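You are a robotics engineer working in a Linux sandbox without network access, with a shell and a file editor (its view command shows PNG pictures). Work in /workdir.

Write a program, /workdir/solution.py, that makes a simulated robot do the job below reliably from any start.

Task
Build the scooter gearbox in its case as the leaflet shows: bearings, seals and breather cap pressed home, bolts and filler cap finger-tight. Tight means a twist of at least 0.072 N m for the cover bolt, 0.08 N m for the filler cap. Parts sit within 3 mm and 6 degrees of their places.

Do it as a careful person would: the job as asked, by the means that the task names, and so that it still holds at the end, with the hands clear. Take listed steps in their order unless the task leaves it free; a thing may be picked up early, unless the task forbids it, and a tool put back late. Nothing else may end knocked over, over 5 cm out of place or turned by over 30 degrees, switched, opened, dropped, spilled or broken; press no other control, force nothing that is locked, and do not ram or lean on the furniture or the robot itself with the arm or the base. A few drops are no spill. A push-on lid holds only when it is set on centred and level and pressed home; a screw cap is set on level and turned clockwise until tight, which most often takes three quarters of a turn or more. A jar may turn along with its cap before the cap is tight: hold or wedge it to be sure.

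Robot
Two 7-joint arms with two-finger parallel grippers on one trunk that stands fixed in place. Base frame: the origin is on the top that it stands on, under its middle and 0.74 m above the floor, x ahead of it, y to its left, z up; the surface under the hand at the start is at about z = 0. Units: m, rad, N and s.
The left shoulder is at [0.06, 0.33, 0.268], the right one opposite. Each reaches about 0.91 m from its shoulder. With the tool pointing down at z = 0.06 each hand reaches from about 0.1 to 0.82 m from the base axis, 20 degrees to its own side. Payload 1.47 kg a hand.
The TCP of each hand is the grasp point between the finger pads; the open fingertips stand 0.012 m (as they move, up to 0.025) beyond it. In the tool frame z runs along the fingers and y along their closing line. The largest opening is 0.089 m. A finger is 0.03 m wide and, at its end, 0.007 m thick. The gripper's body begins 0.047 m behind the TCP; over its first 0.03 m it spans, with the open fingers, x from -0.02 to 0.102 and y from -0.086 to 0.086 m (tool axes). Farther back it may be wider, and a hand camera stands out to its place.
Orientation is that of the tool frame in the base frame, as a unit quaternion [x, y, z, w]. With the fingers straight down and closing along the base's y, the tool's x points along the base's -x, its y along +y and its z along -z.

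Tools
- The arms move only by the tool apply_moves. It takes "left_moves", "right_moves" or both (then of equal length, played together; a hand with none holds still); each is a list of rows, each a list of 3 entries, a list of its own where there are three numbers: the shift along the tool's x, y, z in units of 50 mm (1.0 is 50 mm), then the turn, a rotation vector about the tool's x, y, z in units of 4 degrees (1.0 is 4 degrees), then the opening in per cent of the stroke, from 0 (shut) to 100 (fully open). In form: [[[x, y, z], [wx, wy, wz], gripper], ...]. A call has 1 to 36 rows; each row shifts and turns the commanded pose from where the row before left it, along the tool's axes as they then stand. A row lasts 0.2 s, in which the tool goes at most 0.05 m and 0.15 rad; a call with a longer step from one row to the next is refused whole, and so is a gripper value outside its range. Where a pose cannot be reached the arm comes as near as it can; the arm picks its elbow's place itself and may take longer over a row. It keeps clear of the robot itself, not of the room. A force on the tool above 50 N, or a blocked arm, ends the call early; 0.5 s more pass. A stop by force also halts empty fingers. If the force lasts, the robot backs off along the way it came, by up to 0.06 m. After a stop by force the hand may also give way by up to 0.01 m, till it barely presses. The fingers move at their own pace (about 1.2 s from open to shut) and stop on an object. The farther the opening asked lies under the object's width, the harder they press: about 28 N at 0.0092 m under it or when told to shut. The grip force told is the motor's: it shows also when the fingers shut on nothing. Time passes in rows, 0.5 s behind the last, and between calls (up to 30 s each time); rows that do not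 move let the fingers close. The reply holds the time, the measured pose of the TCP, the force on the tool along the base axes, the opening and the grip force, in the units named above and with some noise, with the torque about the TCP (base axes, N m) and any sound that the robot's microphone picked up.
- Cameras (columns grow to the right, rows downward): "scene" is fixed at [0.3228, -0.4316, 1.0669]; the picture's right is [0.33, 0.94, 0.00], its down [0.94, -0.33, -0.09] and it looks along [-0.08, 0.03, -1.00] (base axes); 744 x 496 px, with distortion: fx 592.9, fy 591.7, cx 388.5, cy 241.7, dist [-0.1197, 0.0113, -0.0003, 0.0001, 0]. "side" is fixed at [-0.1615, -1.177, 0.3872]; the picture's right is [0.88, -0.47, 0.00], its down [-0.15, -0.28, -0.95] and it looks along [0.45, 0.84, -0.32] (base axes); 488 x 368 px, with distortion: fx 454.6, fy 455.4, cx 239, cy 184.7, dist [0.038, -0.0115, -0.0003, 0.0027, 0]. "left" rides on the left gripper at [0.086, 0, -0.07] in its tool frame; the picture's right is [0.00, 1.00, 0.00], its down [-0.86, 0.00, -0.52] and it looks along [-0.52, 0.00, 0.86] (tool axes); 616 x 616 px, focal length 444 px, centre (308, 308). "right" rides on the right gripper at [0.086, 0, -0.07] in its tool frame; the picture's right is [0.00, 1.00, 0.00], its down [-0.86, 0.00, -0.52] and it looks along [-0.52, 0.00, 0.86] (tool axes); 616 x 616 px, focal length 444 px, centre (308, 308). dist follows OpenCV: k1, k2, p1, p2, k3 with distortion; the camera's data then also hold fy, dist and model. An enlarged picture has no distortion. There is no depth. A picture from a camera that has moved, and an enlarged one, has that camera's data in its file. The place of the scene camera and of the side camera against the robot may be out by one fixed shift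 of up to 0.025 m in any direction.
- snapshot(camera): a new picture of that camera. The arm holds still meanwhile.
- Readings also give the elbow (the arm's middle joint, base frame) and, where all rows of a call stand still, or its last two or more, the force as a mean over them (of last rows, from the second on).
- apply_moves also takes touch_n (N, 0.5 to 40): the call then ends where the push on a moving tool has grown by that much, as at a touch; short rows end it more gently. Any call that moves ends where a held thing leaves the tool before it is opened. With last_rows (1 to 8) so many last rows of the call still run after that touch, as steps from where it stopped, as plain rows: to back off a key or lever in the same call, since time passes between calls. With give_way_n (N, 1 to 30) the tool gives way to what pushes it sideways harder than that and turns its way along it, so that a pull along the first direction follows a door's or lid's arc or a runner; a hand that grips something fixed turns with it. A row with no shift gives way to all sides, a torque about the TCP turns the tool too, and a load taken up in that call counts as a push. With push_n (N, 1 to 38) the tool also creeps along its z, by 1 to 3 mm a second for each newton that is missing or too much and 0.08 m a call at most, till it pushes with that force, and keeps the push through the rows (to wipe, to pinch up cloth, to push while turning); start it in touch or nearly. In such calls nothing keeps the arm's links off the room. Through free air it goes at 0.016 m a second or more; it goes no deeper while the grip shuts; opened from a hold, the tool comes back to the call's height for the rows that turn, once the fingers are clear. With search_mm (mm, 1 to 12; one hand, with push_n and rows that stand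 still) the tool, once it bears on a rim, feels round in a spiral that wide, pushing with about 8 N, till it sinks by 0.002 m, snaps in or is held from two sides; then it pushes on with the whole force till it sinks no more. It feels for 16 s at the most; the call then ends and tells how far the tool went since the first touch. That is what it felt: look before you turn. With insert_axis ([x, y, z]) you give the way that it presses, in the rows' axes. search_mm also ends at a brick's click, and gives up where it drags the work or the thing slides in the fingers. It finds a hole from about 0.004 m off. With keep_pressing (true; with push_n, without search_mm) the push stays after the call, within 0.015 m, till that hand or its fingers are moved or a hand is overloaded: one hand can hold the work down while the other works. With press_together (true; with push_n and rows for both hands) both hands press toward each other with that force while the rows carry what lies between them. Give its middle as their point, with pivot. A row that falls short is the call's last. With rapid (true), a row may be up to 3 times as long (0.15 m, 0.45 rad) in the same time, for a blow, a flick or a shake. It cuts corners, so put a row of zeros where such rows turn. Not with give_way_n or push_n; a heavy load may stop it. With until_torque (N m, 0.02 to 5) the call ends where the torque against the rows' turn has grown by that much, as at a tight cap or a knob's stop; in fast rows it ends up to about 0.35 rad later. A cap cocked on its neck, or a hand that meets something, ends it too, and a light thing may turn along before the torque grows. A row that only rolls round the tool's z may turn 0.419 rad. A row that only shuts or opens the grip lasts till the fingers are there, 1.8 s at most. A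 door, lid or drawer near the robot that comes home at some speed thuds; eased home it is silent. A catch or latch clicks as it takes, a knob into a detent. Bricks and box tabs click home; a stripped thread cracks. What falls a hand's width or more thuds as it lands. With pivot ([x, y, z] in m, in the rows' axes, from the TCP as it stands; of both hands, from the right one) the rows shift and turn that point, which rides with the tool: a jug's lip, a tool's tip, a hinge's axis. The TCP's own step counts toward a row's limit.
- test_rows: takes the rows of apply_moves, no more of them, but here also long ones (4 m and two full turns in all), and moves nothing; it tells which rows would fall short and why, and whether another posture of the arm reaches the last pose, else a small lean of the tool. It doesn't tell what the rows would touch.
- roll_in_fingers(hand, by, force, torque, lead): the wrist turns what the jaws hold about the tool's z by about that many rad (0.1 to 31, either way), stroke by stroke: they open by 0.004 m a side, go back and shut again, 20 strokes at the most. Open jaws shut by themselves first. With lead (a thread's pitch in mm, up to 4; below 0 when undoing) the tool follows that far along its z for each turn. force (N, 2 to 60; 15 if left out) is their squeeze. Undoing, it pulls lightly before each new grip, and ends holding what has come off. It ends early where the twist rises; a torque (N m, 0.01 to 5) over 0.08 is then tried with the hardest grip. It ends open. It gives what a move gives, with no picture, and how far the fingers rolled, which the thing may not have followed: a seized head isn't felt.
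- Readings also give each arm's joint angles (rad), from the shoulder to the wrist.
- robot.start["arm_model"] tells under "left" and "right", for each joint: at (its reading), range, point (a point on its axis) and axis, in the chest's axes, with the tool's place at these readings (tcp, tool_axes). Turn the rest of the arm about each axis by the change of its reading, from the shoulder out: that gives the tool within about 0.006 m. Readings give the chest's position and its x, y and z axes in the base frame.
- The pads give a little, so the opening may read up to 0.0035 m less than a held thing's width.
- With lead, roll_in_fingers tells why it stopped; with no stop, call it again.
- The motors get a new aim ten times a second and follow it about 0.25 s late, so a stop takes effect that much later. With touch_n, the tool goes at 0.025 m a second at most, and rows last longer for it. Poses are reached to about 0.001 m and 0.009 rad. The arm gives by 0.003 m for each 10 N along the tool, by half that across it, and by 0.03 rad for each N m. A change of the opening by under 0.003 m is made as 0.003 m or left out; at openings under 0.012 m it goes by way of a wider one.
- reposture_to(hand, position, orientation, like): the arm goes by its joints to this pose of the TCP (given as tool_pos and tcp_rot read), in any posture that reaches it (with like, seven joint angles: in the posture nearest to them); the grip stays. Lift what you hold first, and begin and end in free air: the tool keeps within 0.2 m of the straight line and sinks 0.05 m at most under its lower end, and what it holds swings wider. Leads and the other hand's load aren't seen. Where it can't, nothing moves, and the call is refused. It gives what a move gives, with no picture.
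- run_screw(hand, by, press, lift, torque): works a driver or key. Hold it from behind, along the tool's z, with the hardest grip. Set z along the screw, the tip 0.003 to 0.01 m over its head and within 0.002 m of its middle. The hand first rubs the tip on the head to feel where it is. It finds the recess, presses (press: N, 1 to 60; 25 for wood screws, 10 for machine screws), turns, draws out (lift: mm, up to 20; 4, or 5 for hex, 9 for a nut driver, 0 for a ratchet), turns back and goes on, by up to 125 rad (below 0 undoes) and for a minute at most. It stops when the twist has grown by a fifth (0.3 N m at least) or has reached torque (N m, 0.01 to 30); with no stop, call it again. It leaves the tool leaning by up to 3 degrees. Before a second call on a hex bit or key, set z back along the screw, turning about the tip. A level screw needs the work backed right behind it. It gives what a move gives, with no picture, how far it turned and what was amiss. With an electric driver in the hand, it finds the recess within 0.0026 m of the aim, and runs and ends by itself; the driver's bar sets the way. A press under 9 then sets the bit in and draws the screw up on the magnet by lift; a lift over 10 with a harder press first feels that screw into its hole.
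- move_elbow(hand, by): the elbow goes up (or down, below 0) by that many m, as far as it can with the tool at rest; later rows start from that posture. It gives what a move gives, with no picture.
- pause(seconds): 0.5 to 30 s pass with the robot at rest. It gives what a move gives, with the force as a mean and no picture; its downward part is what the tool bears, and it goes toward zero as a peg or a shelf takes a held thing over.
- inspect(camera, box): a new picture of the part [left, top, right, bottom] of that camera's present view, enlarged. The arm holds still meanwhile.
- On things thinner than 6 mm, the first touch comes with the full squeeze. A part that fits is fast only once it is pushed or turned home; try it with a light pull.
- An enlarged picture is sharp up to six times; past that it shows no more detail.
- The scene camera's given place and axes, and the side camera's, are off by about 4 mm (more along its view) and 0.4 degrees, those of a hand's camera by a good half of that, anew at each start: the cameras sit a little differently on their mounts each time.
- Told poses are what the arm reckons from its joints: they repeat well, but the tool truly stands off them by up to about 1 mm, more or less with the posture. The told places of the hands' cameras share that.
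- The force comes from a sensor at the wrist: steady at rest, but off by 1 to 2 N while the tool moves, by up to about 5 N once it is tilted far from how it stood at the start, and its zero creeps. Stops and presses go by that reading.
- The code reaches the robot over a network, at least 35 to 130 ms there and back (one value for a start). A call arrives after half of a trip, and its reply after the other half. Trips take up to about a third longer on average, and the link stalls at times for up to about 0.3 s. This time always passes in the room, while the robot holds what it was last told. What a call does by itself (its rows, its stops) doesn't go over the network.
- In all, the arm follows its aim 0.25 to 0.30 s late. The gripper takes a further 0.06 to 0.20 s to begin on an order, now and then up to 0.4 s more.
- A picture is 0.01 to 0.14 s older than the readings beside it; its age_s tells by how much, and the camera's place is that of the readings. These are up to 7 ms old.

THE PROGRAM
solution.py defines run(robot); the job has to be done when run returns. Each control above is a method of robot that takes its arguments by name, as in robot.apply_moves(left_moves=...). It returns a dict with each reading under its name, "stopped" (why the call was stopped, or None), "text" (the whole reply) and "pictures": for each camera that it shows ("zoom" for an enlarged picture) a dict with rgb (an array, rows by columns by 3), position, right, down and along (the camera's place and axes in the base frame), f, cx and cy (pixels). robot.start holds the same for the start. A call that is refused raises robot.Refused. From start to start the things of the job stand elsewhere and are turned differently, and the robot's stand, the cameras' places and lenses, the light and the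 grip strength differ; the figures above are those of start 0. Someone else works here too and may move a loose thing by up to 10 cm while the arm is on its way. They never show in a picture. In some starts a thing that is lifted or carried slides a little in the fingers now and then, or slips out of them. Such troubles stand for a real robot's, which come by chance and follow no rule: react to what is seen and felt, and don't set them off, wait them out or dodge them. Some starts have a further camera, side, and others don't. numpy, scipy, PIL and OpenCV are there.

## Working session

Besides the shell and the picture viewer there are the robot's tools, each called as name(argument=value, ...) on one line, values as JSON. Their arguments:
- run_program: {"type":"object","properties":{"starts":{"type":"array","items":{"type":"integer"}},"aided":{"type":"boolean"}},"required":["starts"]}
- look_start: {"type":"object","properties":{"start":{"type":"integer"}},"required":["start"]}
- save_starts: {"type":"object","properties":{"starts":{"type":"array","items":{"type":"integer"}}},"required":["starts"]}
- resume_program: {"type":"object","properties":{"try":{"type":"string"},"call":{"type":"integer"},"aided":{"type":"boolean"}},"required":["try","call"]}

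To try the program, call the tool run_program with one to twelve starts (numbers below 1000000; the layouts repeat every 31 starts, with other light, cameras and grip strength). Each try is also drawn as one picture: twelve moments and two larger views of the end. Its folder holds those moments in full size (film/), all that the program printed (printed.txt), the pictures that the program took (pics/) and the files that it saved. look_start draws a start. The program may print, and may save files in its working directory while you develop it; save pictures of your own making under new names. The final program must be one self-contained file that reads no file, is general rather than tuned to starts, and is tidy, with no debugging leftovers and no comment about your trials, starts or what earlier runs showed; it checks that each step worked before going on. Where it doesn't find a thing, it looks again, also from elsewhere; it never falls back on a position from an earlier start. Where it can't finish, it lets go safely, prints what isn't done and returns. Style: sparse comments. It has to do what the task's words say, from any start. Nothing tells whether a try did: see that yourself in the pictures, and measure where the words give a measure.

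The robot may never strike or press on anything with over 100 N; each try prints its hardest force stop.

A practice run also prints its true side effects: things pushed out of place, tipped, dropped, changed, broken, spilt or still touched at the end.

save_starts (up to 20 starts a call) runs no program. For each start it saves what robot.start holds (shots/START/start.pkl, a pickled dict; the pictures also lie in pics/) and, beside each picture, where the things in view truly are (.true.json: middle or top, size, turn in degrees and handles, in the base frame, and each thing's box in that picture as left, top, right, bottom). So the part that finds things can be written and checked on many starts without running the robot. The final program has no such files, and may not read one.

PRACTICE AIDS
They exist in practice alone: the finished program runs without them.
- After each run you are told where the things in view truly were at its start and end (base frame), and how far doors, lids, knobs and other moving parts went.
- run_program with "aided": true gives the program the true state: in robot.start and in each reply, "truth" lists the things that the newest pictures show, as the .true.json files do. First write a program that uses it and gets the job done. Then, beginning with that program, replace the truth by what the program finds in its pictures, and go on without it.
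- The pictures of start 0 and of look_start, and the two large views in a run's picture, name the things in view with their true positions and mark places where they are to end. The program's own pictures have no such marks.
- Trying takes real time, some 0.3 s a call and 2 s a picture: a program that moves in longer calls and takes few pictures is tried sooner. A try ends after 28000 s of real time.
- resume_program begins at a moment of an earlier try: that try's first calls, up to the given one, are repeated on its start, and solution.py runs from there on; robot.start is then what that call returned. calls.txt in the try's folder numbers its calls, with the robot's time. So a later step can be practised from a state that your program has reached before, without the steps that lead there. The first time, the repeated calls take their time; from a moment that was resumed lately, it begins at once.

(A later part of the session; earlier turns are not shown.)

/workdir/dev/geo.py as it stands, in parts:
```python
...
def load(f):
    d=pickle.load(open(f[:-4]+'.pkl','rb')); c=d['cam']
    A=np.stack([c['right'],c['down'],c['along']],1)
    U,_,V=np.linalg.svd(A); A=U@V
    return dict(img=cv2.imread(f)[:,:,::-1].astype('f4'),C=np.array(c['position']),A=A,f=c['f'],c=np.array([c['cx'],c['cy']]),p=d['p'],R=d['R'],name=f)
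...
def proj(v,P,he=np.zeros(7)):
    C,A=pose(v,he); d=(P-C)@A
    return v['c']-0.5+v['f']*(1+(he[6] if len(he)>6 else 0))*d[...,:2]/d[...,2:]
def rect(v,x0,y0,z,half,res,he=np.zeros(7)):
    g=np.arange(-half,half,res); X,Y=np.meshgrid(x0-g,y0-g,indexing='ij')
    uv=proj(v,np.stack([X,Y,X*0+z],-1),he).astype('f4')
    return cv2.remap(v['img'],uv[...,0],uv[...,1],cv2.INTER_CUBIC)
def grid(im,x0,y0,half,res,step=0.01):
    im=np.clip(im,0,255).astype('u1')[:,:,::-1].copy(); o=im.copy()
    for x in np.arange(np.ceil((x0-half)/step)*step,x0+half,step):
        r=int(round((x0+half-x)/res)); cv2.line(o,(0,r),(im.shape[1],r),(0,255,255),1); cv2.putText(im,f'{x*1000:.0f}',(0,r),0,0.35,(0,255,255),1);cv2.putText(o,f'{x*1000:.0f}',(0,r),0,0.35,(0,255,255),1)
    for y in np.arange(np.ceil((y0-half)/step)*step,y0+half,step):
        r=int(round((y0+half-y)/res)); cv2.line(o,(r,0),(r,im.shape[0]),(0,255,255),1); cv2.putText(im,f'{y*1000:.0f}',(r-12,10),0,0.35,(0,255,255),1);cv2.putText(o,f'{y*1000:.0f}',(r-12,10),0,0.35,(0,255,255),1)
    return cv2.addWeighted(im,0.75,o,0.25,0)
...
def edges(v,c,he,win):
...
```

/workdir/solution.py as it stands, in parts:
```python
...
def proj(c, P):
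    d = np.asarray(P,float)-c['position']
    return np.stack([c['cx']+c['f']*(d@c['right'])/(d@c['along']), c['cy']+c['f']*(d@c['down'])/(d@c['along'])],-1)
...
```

View /workdir/pics/b.jpg

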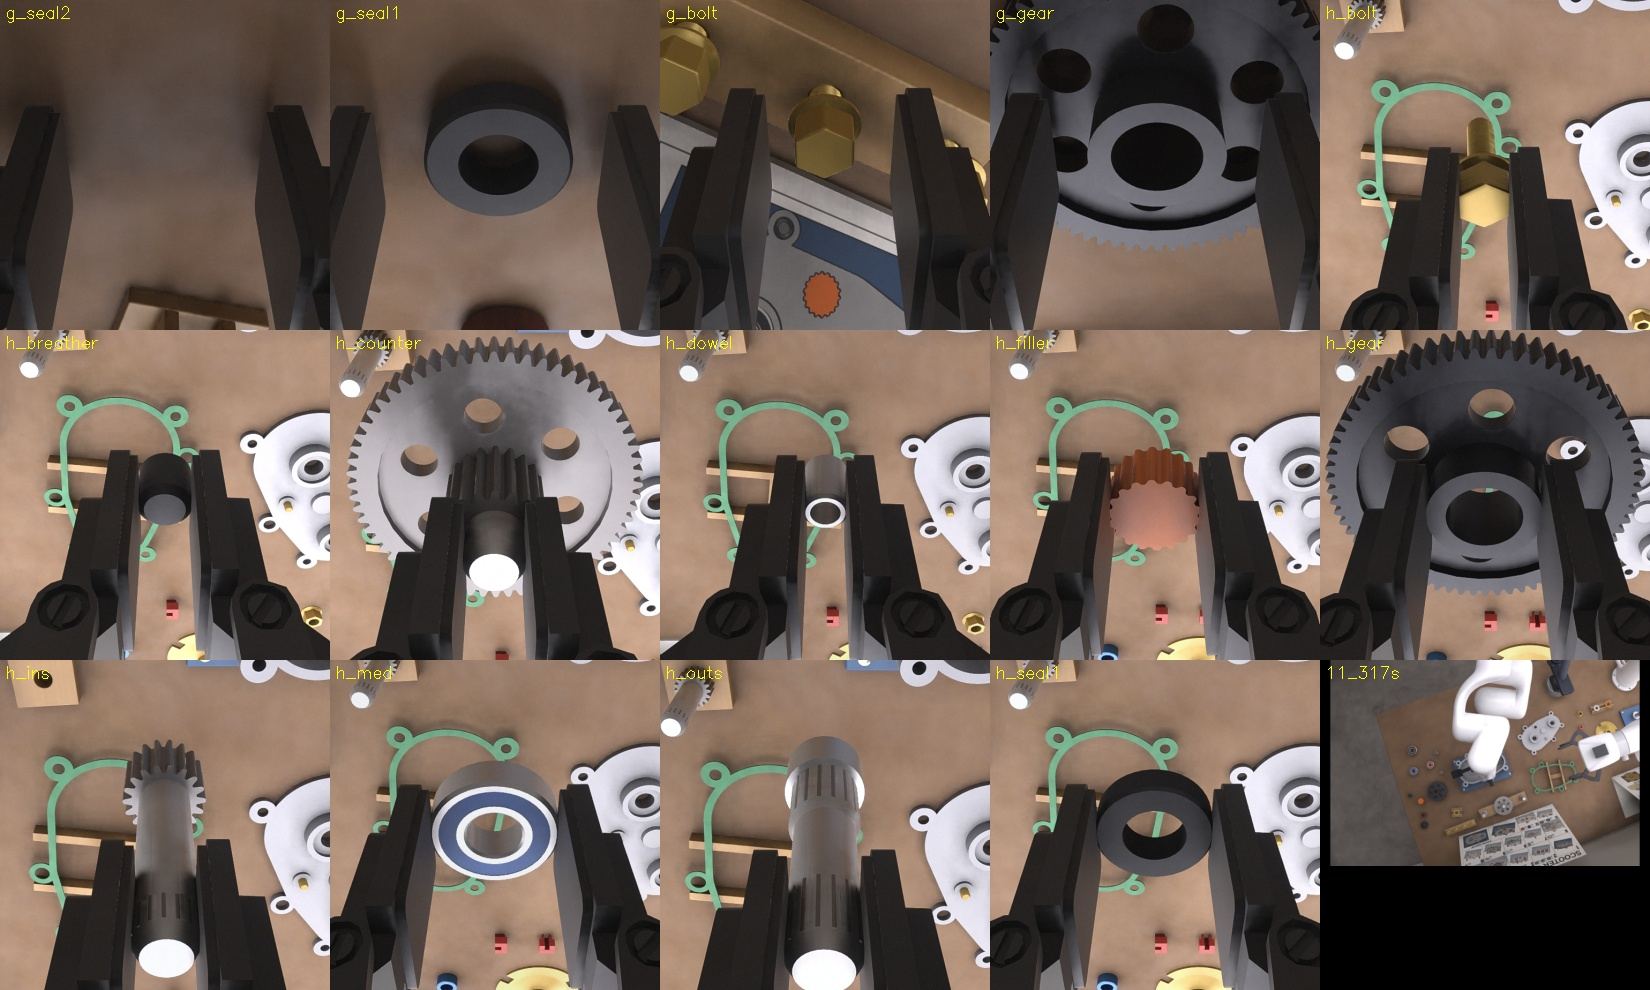

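```bash
cd /workdir; cat > dev/g4.py <<'EOF'
import sys; sys.path.insert(0,'dev')
from geo import *
from scipy.signal import find_peaks
from scipy.optimize import minimize
cc,he=pickle.load(open('dev/case_fit.pkl','rb'))
items=dict(big=([0.0697,-0.696,0.012],22), med=([0.1568,-0.7168,0.011],19), small=([0.156,-0.6402,0.010],18), dowel=([0.2042,-0.6028,0.018],7),
      gear=([0.2723,-0.648,0.022],18),gear2=([0.2723,-0.648,0.012],44), washer=([0.3867,-0.596,0.0155],15), 
      breather=([0.2515,-0.7662,0.015],6.5), filler=([0.2905,-0.725,0.021],14), seal1=([0.3913,-0.748,0.009],17), seal2=([0.389,-0.675,0.009],14),
      outs=([0.4268,-0.4862,0.098],7), counter=([0.423,-0.4012,0.058],6.5),counter2=([0.4225,-0.4012,0.028],40), ins=([0.4175,-0.3162,0.088],6.5))
for k,(P,rm) in items.items():
    v=load(f'runs/004_start0/t_{k.rstrip("2") if k!="seal2" else k}.png'); rs=np.arange(2,rm,0.02)*1e-3
    def prof(d):
        th=np.linspace(0,6.283,120,endpoint=False)
        Q=np.stack([P[0]+d[0]*1e-3+rs[:,None]*np.cos(th),P[1]+d[1]*1e-3+rs[:,None]*np.sin(th),P[2]+0*rs[:,None]*th],-1)
        uv=proj(v,Q,he).astype('f4'); im=cv2.remap(v['img'],uv[...,0],uv[...,1],cv2.INTER_LINEAR)
        return np.linalg.norm(ndi.gaussian_filter1d(im,4,axis=0,order=1),axis=2).mean(1),im.mean(1)
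    best=min(((-(prof((a,b))[0]**2).sum(),a,b) for a in np.arange(-1.5,1.6,.3) for b in np.arange(-1.5,1.6,.3)))
    r=minimize(lambda d:-(prof(d)[0]**2).sum(),best[1:],method='Nelder-Mead')
    g,col=prof(r.x); pk,_=find_peaks(g,prominence=g.max()*0.08)
    print(k,np.round(np.array(P[:2])*1e3+r.x,2),[(round(rs[i]*1e3,2),round(float(g[i]),2)) for i in pk])
EOF
python3 dev/g4.py 2>&1 | sed 's/np.float64//g'
python3 -c "
import sys; sys.path.insert(0,'dev')
from geo import *
cc,he=pickle.load(open('dev/case_fit.pkl','rb'))
V=[load(f) for f in sorted(glob.glob('runs/006_start0/case*.png'))]
a=grid(np.mean([rect(V[i],0.24,-0.43,0.0635,0.105,0.00025,he) for i in (8,11)],0),0.24,-0.43,0.105,0.00025)
b=grid(rect(load('runs/004_start0/t_gasket.png'),0.375,-0.154,0.0135,0.105,0.00025,he),0.375,-0.154,0.105,0.00025)
cv2.imwrite('pics/a.jpg',np.hstack([a,b])[100:-100])
"
```

```text
big [  69.7 -696. ] [((8.24), 4.41), ((9.16), 7.86), ((11.16), 14.73), ((17.34), 14.46), ((19.06), 6.44), ((20.24), 2.81)]
med [ 156.8 -716.8] [((7.34), 5.16), ((8.16), 6.08), ((10.16), 7.94), ((14.86), 7.87), ((16.58), 4.98), ((17.72), 3.25)]
small [ 156.  -640.2] [((5.7), 4.37), ((6.7), 7.55), ((8.66), 9.69), ((13.38), 9.53), ((15.04), 6.5), ((16.34), 3.06)]
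dowel [ 204.2 -602.8] [((3.94), 14.13), ((5.14), 6.24), ((6.18), 2.67)]
gear [ 272.63 -648.  ] [((10.0), 4.65), ((15.04), 3.17), ((16.52), 0.76)]
gear2 [ 272.72 -648.  ] [((8.68), 1.06), ((11.96), 0.8), ((13.9), 0.96), ((15.34), 1.15), ((30.24), 0.48), ((34.22), 1.02), ((34.94), 3.71), ((40.64), 0.98), ((43.14), 0.75)]
washer [ 386.7 -596. ] [((7.7), 5.56), ((13.0), 4.28)]
breather [ 251.5 -766.2] [((5.5), 2.75)]
filler [ 290.09 -724.86] [((11.38), 2.89), ((12.52), 3.34)]
seal1 [ 391.07 -747.8 ] [((6.94), 0.84), ((8.6), 3.79), ((15.24), 2.03), ((15.9), 2.38), ((16.84), 0.8)]
seal2 [ 388.68 -675.  ] [((6.08), 0.75), ((7.76), 4.97), ((12.12), 2.19), ((13.14), 1.54)]
outs [ 426.8 -486.2] [((6.22), 7.24)]
counter [ 423.  -401.2] [((5.54), 8.58)]
counter2 [ 422.78 -401.02] [((4.56), 1.09), ((11.92), 1.32), ((13.14), 1.32), ((17.28), 0.91), ((26.4), 1.03), ((31.44), 2.35), ((31.92), 5.72), ((37.6), 2.42), ((39.84), 1.22)]
ins [ 417.5 -316.2] [((5.54), 10.14)]
```

View /workdir/pics/a.jpg

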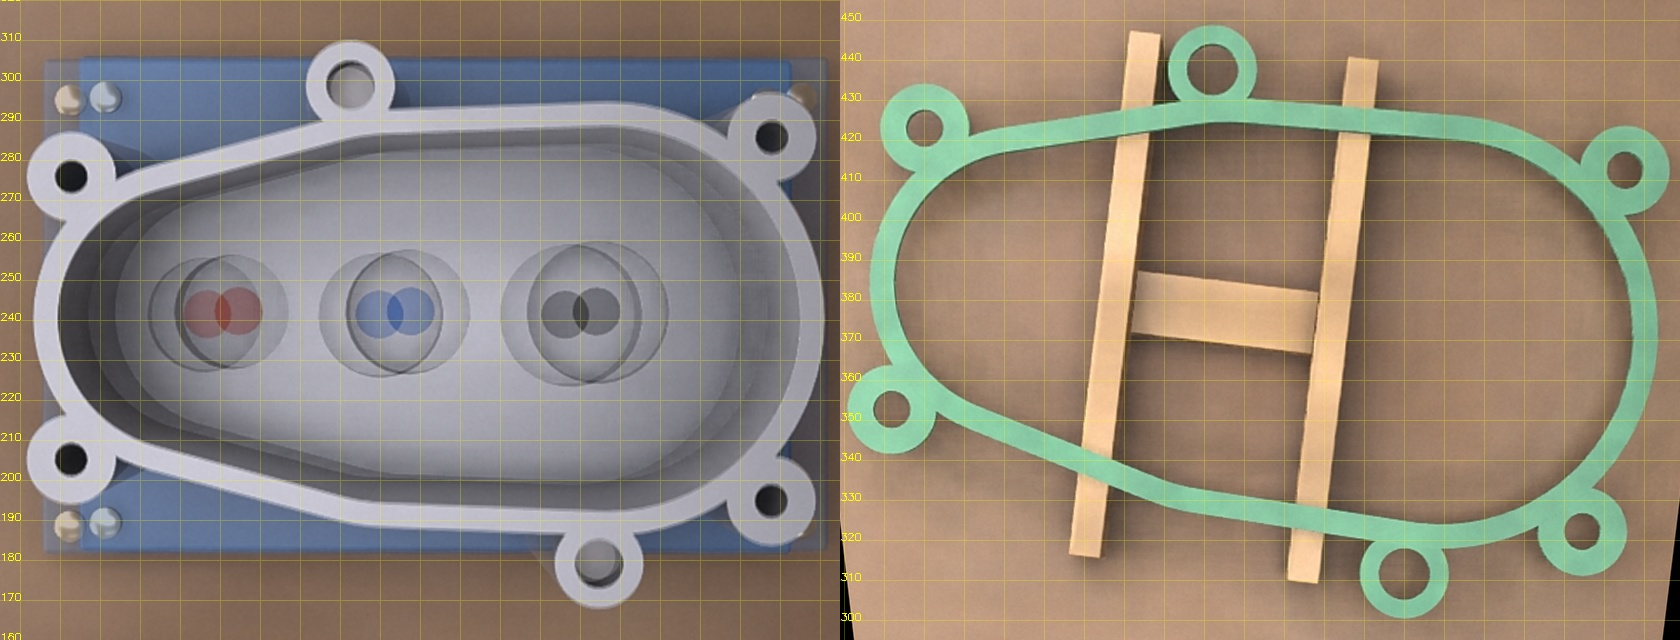

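```bash
mkdir -p /workdir/src; cd /workdir; cat > src/a_head.py <<'EOF'
"""Builds the scooter gearbox with the right hand, in the order of the leaflet.

Lengths are in mm and angles in rad. Poses are 4 x 4 matrices in the robot's base frame.
"""
from dataclasses import dataclass, field

import cv2
import numpy as np
from scipy import ndimage
from scipy.spatial.transform import Rotation

DEG = np.pi / 180


class Trouble(Exception):
    """A step did not work this time."""


class GiveUp(Exception):
    """The job cannot go on."""


# Poses

def pose(xyz=(0, 0, 0), turn=(0, 0, 0)):
    matrix = np.eye(4)
    matrix[:3, :3] = Rotation.from_rotvec(turn).as_matrix()
    matrix[:3, 3] = xyz
    return matrix


def level(x, y, z, yaw=0.0):
    return pose((x, y, z), (0, 0, yaw))


def upright(x, y, z, yaw, pitch=0.0):
    """Tool pose with the fingers down; the camera looks towards the bearing yaw."""
    return level(x, y, z, yaw) @ pose(turn=(0, np.pi - pitch, 0))


def carry(matrix, points):
    return np.asarray(points, float) @ matrix[:3, :3].T + matrix[:3, 3]


def inverse(matrix):
    return np.linalg.inv(matrix)


def yaw_of(matrix):
    return np.arctan2(-matrix[0, 1], matrix[1, 1])


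def tilt_of(matrix):
    return np.arccos(min(1.0, abs(matrix[2, 2])))


def wrap(angle, period=2 * np.pi):
    return (angle + period / 2) % period - period / 2


def distance(a, b):
    return float(np.hypot(a[0] - b[0], a[1] - b[1]))


EOF
cat > src/c_vision.py <<'EOF'
# Vision

def sample(image, uv):
    uv = uv.astype(np.float32)
    return cv2.remap(image, uv[..., 0], uv[..., 1], cv2.INTER_LINEAR, borderMode=cv2.BORDER_REPLICATE)


def gradients(image, blur):
    """Slopes of each colour channel as parts of the local brightness."""
    smooth = cv2.GaussianBlur(image, (0, 0), blur)
    light = 8 * (cv2.GaussianBlur(image, (0, 0), 3).mean(2, keepdims=True) + 25)
    return cv2.Sobel(smooth, cv2.CV_32F, 1, 0) / light, cv2.Sobel(smooth, cv2.CV_32F, 0, 1) / light


class View:
    """A picture of the hand camera. The mount, shared by all views, corrects the camera's told place."""

    def __init__(self, picture, tool, mount):
        self.rgb = np.asarray(picture["rgb"], np.float32)
        axes = np.stack([picture[k] for k in ("right", "down", "along")], 1)
        self.told = pose(1000 * np.asarray(picture["position"]), Rotation.from_matrix(axes).as_rotvec())
        self.f = picture["f"]
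        self.centre = np.array([picture["cx"], picture["cy"]]) - 0.5
        self.tool = tool
        self.mount = mount
        self.slopes = gradients(self.rgb, 1.0)

    @property
    def camera(self):
        return self.told @ self.mount

    def project(self, points):
        local = carry(inverse(self.camera), points)
        return self.centre + self.f * local[..., :2] / np.maximum(local[..., 2:], 1.0)

    def shows(self, uv, margin=3):
        return (uv > margin).all(-1) & (uv < np.array(self.rgb.shape[1::-1]) - 1 - margin).all(-1)

    def grain(self, point):
        """Size of a pixel at a point."""
        return carry(inverse(self.camera), point)[2] / self.f

    def colour(self, frame, radius):
        """Median colour on a circle round the frame's origin."""
        uv = self.project(carry(frame, circle(radius, 0)[:, :3]))
        return np.median(sample(self.rgb, uv[None])[0], 0) + 2

    def match(self, edges, place, reach):
        """For each edge point in sight: its place, its normal in the picture, how far off the nearest edge is."""
        points = carry(place, edges[:, :3])
        outward = edges[:, 3:5] @ place[:3, :2].T
        uv = self.project(points)
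        sight = self.camera[:3, 3] - points
        facing = (outward * sight).sum(1) / np.linalg.norm(sight, axis=1)
        seen = self.shows(uv) & ((edges[:, 5] == 0) | (facing * edges[:, 5] > 0.08))
        points, outward, uv = points[seen], outward[seen], uv[seen]
        if not len(points):
            return points, uv, np.zeros(0), np.zeros(0)
        along = self.project(points + 0.1 * np.cross(place[:3, 2], outward)) - uv
        normal = along[:, ::-1] * (1, -1) / np.linalg.norm(along, axis=1, keepdims=True)
        window = max(1.5, reach / self.grain(points.mean(0)))
        steps = np.arange(-np.ceil(window + 1), np.ceil(window + 1) + 0.1, 0.5)
        probes = uv[:, None] + steps[:, None] * normal[:, None]
        gx, gy = (sample(slope, probes) for slope in self.slopes)
        nx, ny = normal.T[:, :, None, None]
        across = np.linalg.norm(gx * nx + gy * ny, axis=2)
        askew = np.linalg.norm(gy * nx - gx * ny, axis=2)
        before, here, after = across[:, :-2], across[:, 1:-1], across[:, 2:]
        peak = (here > before) & (here >= after) & (here > 0.012) & (here > 2 * askew[:, 1:-1])
        merit = peak * np.sqrt(here) * np.exp(-(steps[1:-1] / window) ** 2)
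        pick = np.arange(len(points)), merit.argmax(1)
        a, b, c = before[pick], here[pick], after[pick]
        offset = steps[1:-1][pick[1]] + 0.25 * (a - c) / np.minimum(a - 2 * b + c, -1e-9)
        found = merit[pick] > 0
        return points, normal, np.where(found, offset, 0), found * b / (b + 0.02)


class Plan:
    """A view redrawn on the xy plane of a frame, with the directions of its edges."""

    def __init__(self, view, frame, half, step):
        self.frame, self.step = frame, step
        self.middle = int(half / step)
        axis = np.arange(-self.middle, self.middle + 1) * step
        x, y = np.meshgrid(axis, axis)
        self.points = carry(frame, np.stack([x, y, 0 * x], -1))
        uv = view.project(self.points)
        self.valid = view.shows(uv)
        coarse = step / view.grain(frame[:3, 3])
        source = cv2.GaussianBlur(view.rgb, (0, 0), coarse / 2) if coarse > 1.3 else view.rgb
        self.rgb = sample(source, uv)
        gx, gy = gradients(self.rgb, 0.7)
        doubled = ((gx + 1j * gy) ** 2).sum(2) * self.valid
        self.directions = (doubled / (abs(doubled) + 0.025 ** 2)).astype(np.complex64)

    def response(self, edges):
        """How well the edges fit, from 0 to 1, with their origin at each cell."""
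        cells = edges[:, :2] / self.step
        half = int(abs(cells).max()) + 2
        kernel = np.zeros((2 * half + 1, 2 * half + 1), np.complex64)
        column, row = (np.round(cells).astype(int) + half).T
        np.add.at(kernel, (row, column), (edges[:, 3] + 1j * edges[:, 4]) ** 2 / len(edges))
        return sum(cv2.filter2D(part(self.directions).copy(), -1, part(kernel).copy(), borderType=cv2.BORDER_CONSTANT)
                   for part in (np.real, np.imag))

    def peaks(self, score, least, apart, count):
        tops = (score > least) & (score == ndimage.maximum_filter(score, 2 * int(apart / self.step) + 1))
        cells = np.argwhere(tops)[np.argsort(-score[tops])[:count]]
        return [(float(score[tuple(cell)]), tuple(cell)) for cell in cells]

    def frame_at(self, cell, yaw=0.0):
        return self.frame @ level((cell[1] - self.middle) * self.step, (cell[0] - self.middle) * self.step, 0, yaw)


def fit(views, edges, start, spread, reaches=(1.0, 0.5, 0.25), mount_spread=None):
    """Moves a thing's edges onto those in the views; gives its pose and the share of edges that were found.

    spread tells how far the pose may be from start: along, then about, the thing's own axes.
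    With mount_spread the camera's mount is fitted as well.
    """
    spreads = np.r_[spread, mount_spread if mount_spread is not None else []]
    mount = views[0].mount
    first_mount = mount.copy()
    change = np.zeros(len(spreads))
    place = start
    for reach in np.repeat(reaches, 3):
        rows, targets, hits = [np.diag(1 / spreads)], [-change / spreads], []
        for view in views:
            points, normal, offset, weight = view.match(edges, place, reach)
            camera = view.camera
            local = carry(inverse(camera), points)
            grain = local[:, 2] / view.f
            pull = np.c_[normal, -(normal * local[:, :2]).sum(1) / local[:, 2]]
            world = pull @ camera[:3, :3].T
            slope = np.c_[world @ start[:3, :3], np.cross(points - place[:3, 3], world) @ start[:3, :3]]
            if mount_spread is not None:
                slope = np.c_[slope, -pull, -np.cross(local, pull)]
            miss = offset * grain
            noise = np.maximum(0.06, 0.5 * grain)
            trust = np.sqrt(weight / (1 + (miss / np.maximum(0.5 * reach, 0.6 * grain)) ** 2) ** 2) / noise
            rows.append(slope * trust[:, None])
            targets.append(miss * trust)
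            hits.append((weight > 0) & (abs(miss) < np.maximum(0.15, 0.9 * grain)))
        change += np.linalg.lstsq(np.vstack(rows), np.concatenate(targets), rcond=None)[0]
        place = start @ pose(change[:3], change[3:6])
        if mount_spread is not None:
            mount[:] = first_mount @ pose(change[6:9], change[9:])
    hits = np.concatenate(hits)
    return place, float(hits.sum() / max(len(hits), 20))


EOF
cat > src/d_hand.py <<'EOF'
# The arm

STROKE = 88.8
SHOULDER = np.array([60.0, -330.0, 268.0])
LENS = np.array([86.0, 0.0, -70.0])
LENS_AXES = np.array([[0, -0.8546, -0.5193], [1, 0, 0], [0, -0.5193, 0.8546]])
FOCAL, PIXELS = 444.0, 616


def tip_reach(opening):
    """How far the fingertips stand beyond the TCP."""
    return float(np.interp(opening, (0, 13, 27, 40, 53, 71, 89), (24.2, 24.8, 24.8, 24.0, 22.5, 18.2, 12.1)))


def bearing_of(point):
    return np.arctan2(point[1] - SHOULDER[1], point[0] - SHOULDER[0])


def wrist_angle(point, yaw):
    return wrap(bearing_of(point) + np.pi - yaw)


def plain_posture(tool):
    """Joint angles that keep the whole arm in one upright plane."""
    wrist = tool[:3, 3] - 247 * tool[:3, 2]
    out, up = distance(wrist, SHOULDER) - 76, wrist[2] - SHOULDER[2]
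    upper, fore, upper_bend, fore_bend = 297.7, 351.2, 0.1773, 0.2225
    span = np.clip(np.hypot(out, up), 60, upper + fore - 1)
    lift = np.arctan2(up, out) + np.arccos((upper ** 2 + span ** 2 - fore ** 2) / (2 * upper * span))
    shoulder = np.pi / 2 - lift - upper_bend
    elbow = np.pi - np.arccos((upper ** 2 + fore ** 2 - span ** 2) / (2 * upper * fore)) + upper_bend + fore_bend
    angles = bearing_of(wrist), shoulder, 0, elbow, 0, np.pi - elbow - shoulder, wrist_angle(wrist, yaw_of(tool))
    return [float(angle) for angle in angles]


class Hand:
    def __init__(self, robot, side):
        self.robot, self.side = robot, side
        self.reply = robot.start
        self.asked = STROKE
        self.mount = np.eye(4)

    def reading(self, name):
        return np.asarray(self.reply[f"{self.side}_{name}"], float)

    @property
    def pose(self):
        return pose(1000 * self.reading("tool_pos"), Rotation.from_quat(self.reading("tcp_rot")).as_rotvec())

    @property
    def xyz(self):
        return 1000 * self.reading("tool_pos")

    @property
    def opening(self):
        return 1000 * float(self.reading("opening"))

    @property
    def tips(self):
        """Height of the fingertips."""
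        return self.xyz[2] - tip_reach(self.opening)

    @property
    def lift_force(self):
        return float(self.reading("force")[2])

    def use(self, control, **arguments):
        """Calls a control; gives the reason if it was stopped."""
        self.reply = getattr(self.robot, control)(**arguments)
        return self.reply["stopped"]

    def play(self, steps, **options):
        """Runs rows given as (shift, turn) along the tool's axes."""
        grip = float(np.clip(100 * self.asked / STROKE, 0, 100))
        rows = [[[float(v) / 50 for v in shift], [float(v) / (4 * DEG) for v in turn], grip] for shift, turn in steps]
        for first in range(0, len(rows), 36):
            stopped = self.use("apply_moves", **{f"{self.side}_moves": rows[first:first + 36]}, **options)
            if stopped:
                return stopped
        return None

    def stay(self, rows, **options):
        return self.play([(np.zeros(3), np.zeros(3))] * rows, **options)

    def line(self, target, step=40.0, rest=0, **options):
        change = inverse(self.pose) @ target
        turn = Rotation.from_matrix(change[:3, :3]).as_rotvec()
        count = int(max(np.linalg.norm(change[:3, 3]) / step, np.linalg.norm(turn) / 0.14)) + 1
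        steps = [(Rotation.from_rotvec(-turn * i / count).apply(change[:3, 3] / count), turn / count)
                 for i in range(count)]
        return self.play(steps + [(np.zeros(3), np.zeros(3))] * rest, **options)

    def shift(self, x=0.0, y=0.0, z=0.0, **options):
        return self.line(pose((x, y, z)) @ self.pose, **options)

    def rise_to(self, height, **options):
        if self.xyz[2] < height - 1:
            return self.shift(z=height - self.xyz[2], **options)
        return None

    def grip(self, opening):
        self.asked = opening
        self.stay(2)

    def travel(self, target):
        """Goes through free air, by the joints where the robot finds a way and else in a line."""
        try:
            self.use("reposture_to", hand=self.side, position=list(target[:3, 3] / 1000),
                     orientation=list(Rotation.from_matrix(target[:3, :3]).as_quat()), like=plain_posture(target))
        except self.robot.Refused:
            self.line(target)

    def view(self, box=None):
        if box is None:
            picture = self.robot.snapshot(camera=self.side)["pictures"][self.side]
        else:
            picture = self.robot.inspect(camera=self.side, box=[int(v) for v in box])["pictures"]["zoom"]
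        return View(picture, self.pose, self.mount)

    def view_of(self, points, margin):
        """An enlarged picture that takes in the points and a margin round them."""
        local = (carry(inverse(self.pose), np.atleast_2d(points)) - LENS) @ LENS_AXES
        depth = np.maximum(local[:, 2:], 20)
        uv = PIXELS / 2 + FOCAL * local[:, :2] / depth
        low, high = (uv - FOCAL * margin / depth).min(0), (uv + FOCAL * margin / depth).max(0)
        size = int(np.clip((high - low).max(), PIXELS / 6 + 1, PIXELS))
        left, top = np.clip((low + high - size) / 2, 0, PIXELS - size).astype(int)
        return self.view((left, top, left + size, top + size))


EOF
cat > src/b_parts.py <<'EOF'
# Shapes. An edge point is x, y, z, its outward normal, and the side from which it shows (0: any, 1: near, -1: far).

def circle(radius, z, x=0.0, y=0.0, side=0):
    angles = np.linspace(0, 2 * np.pi, int(np.clip(5 * radius, 24, 80)), endpoint=False)
    c, s = np.cos(angles), np.sin(angles)
    return np.c_[x + radius * c, y + radius * s, z + 0 * c, c, s, side + 0 * c]


def rings(z, *radii):
    return np.vstack([circle(radius, z) for radius in radii])


EOF
cat src/a_head.py src/b_parts.py src/c_vision.py src/d_hand.py > solution.py; cat >> solution.py <<'EOF'
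import time, json
def overlook(hand, x, y, yaw):
    tool = upright(0, 0, 0, yaw, -15 * DEG)
    lens = np.array([x - 35 * np.cos(yaw), y - 35 * np.sin(yaw), 350])
    hand.travel(pose(lens - carry(tool, LENS)) @ tool)
    hand.stay(1)
    print(np.round(hand.xyz), np.round(lens - carry(tool, LENS)))
    return [hand.view((left, 0, left + 390, 390)) for left in (0, 226)]

def run(robot):
    t0=time.time()
    left = Hand(robot,'left'); hand = Hand(robot,'right')
    left.rise_to(390); left.line(upright(320,170,400,-20*DEG))
    for x,y,yaw in [(120,-670,0),(390,-670,0),(350,-420,90),(390,-150,110),(170,-150,180)]:
        vs=overlook(hand,x,y,yaw*DEG)
    r=robot.inspect(camera='right',box=[0,0,300,300]); print(list(r.keys()), r['text'])
    cx=np.mean([t['centre'][0] for t in robot.start['truth'] if t['name'] in('final gear','countershaft')])*1000-80
    for yaw in (20,110,200,290):
        hand.travel(upright(cx,-425,235,yaw*DEG)); hand.stay(1); hand.view()
    print('real',time.time()-t0, time.strftime('%X'))
EOF
```

```text
(no output)
```

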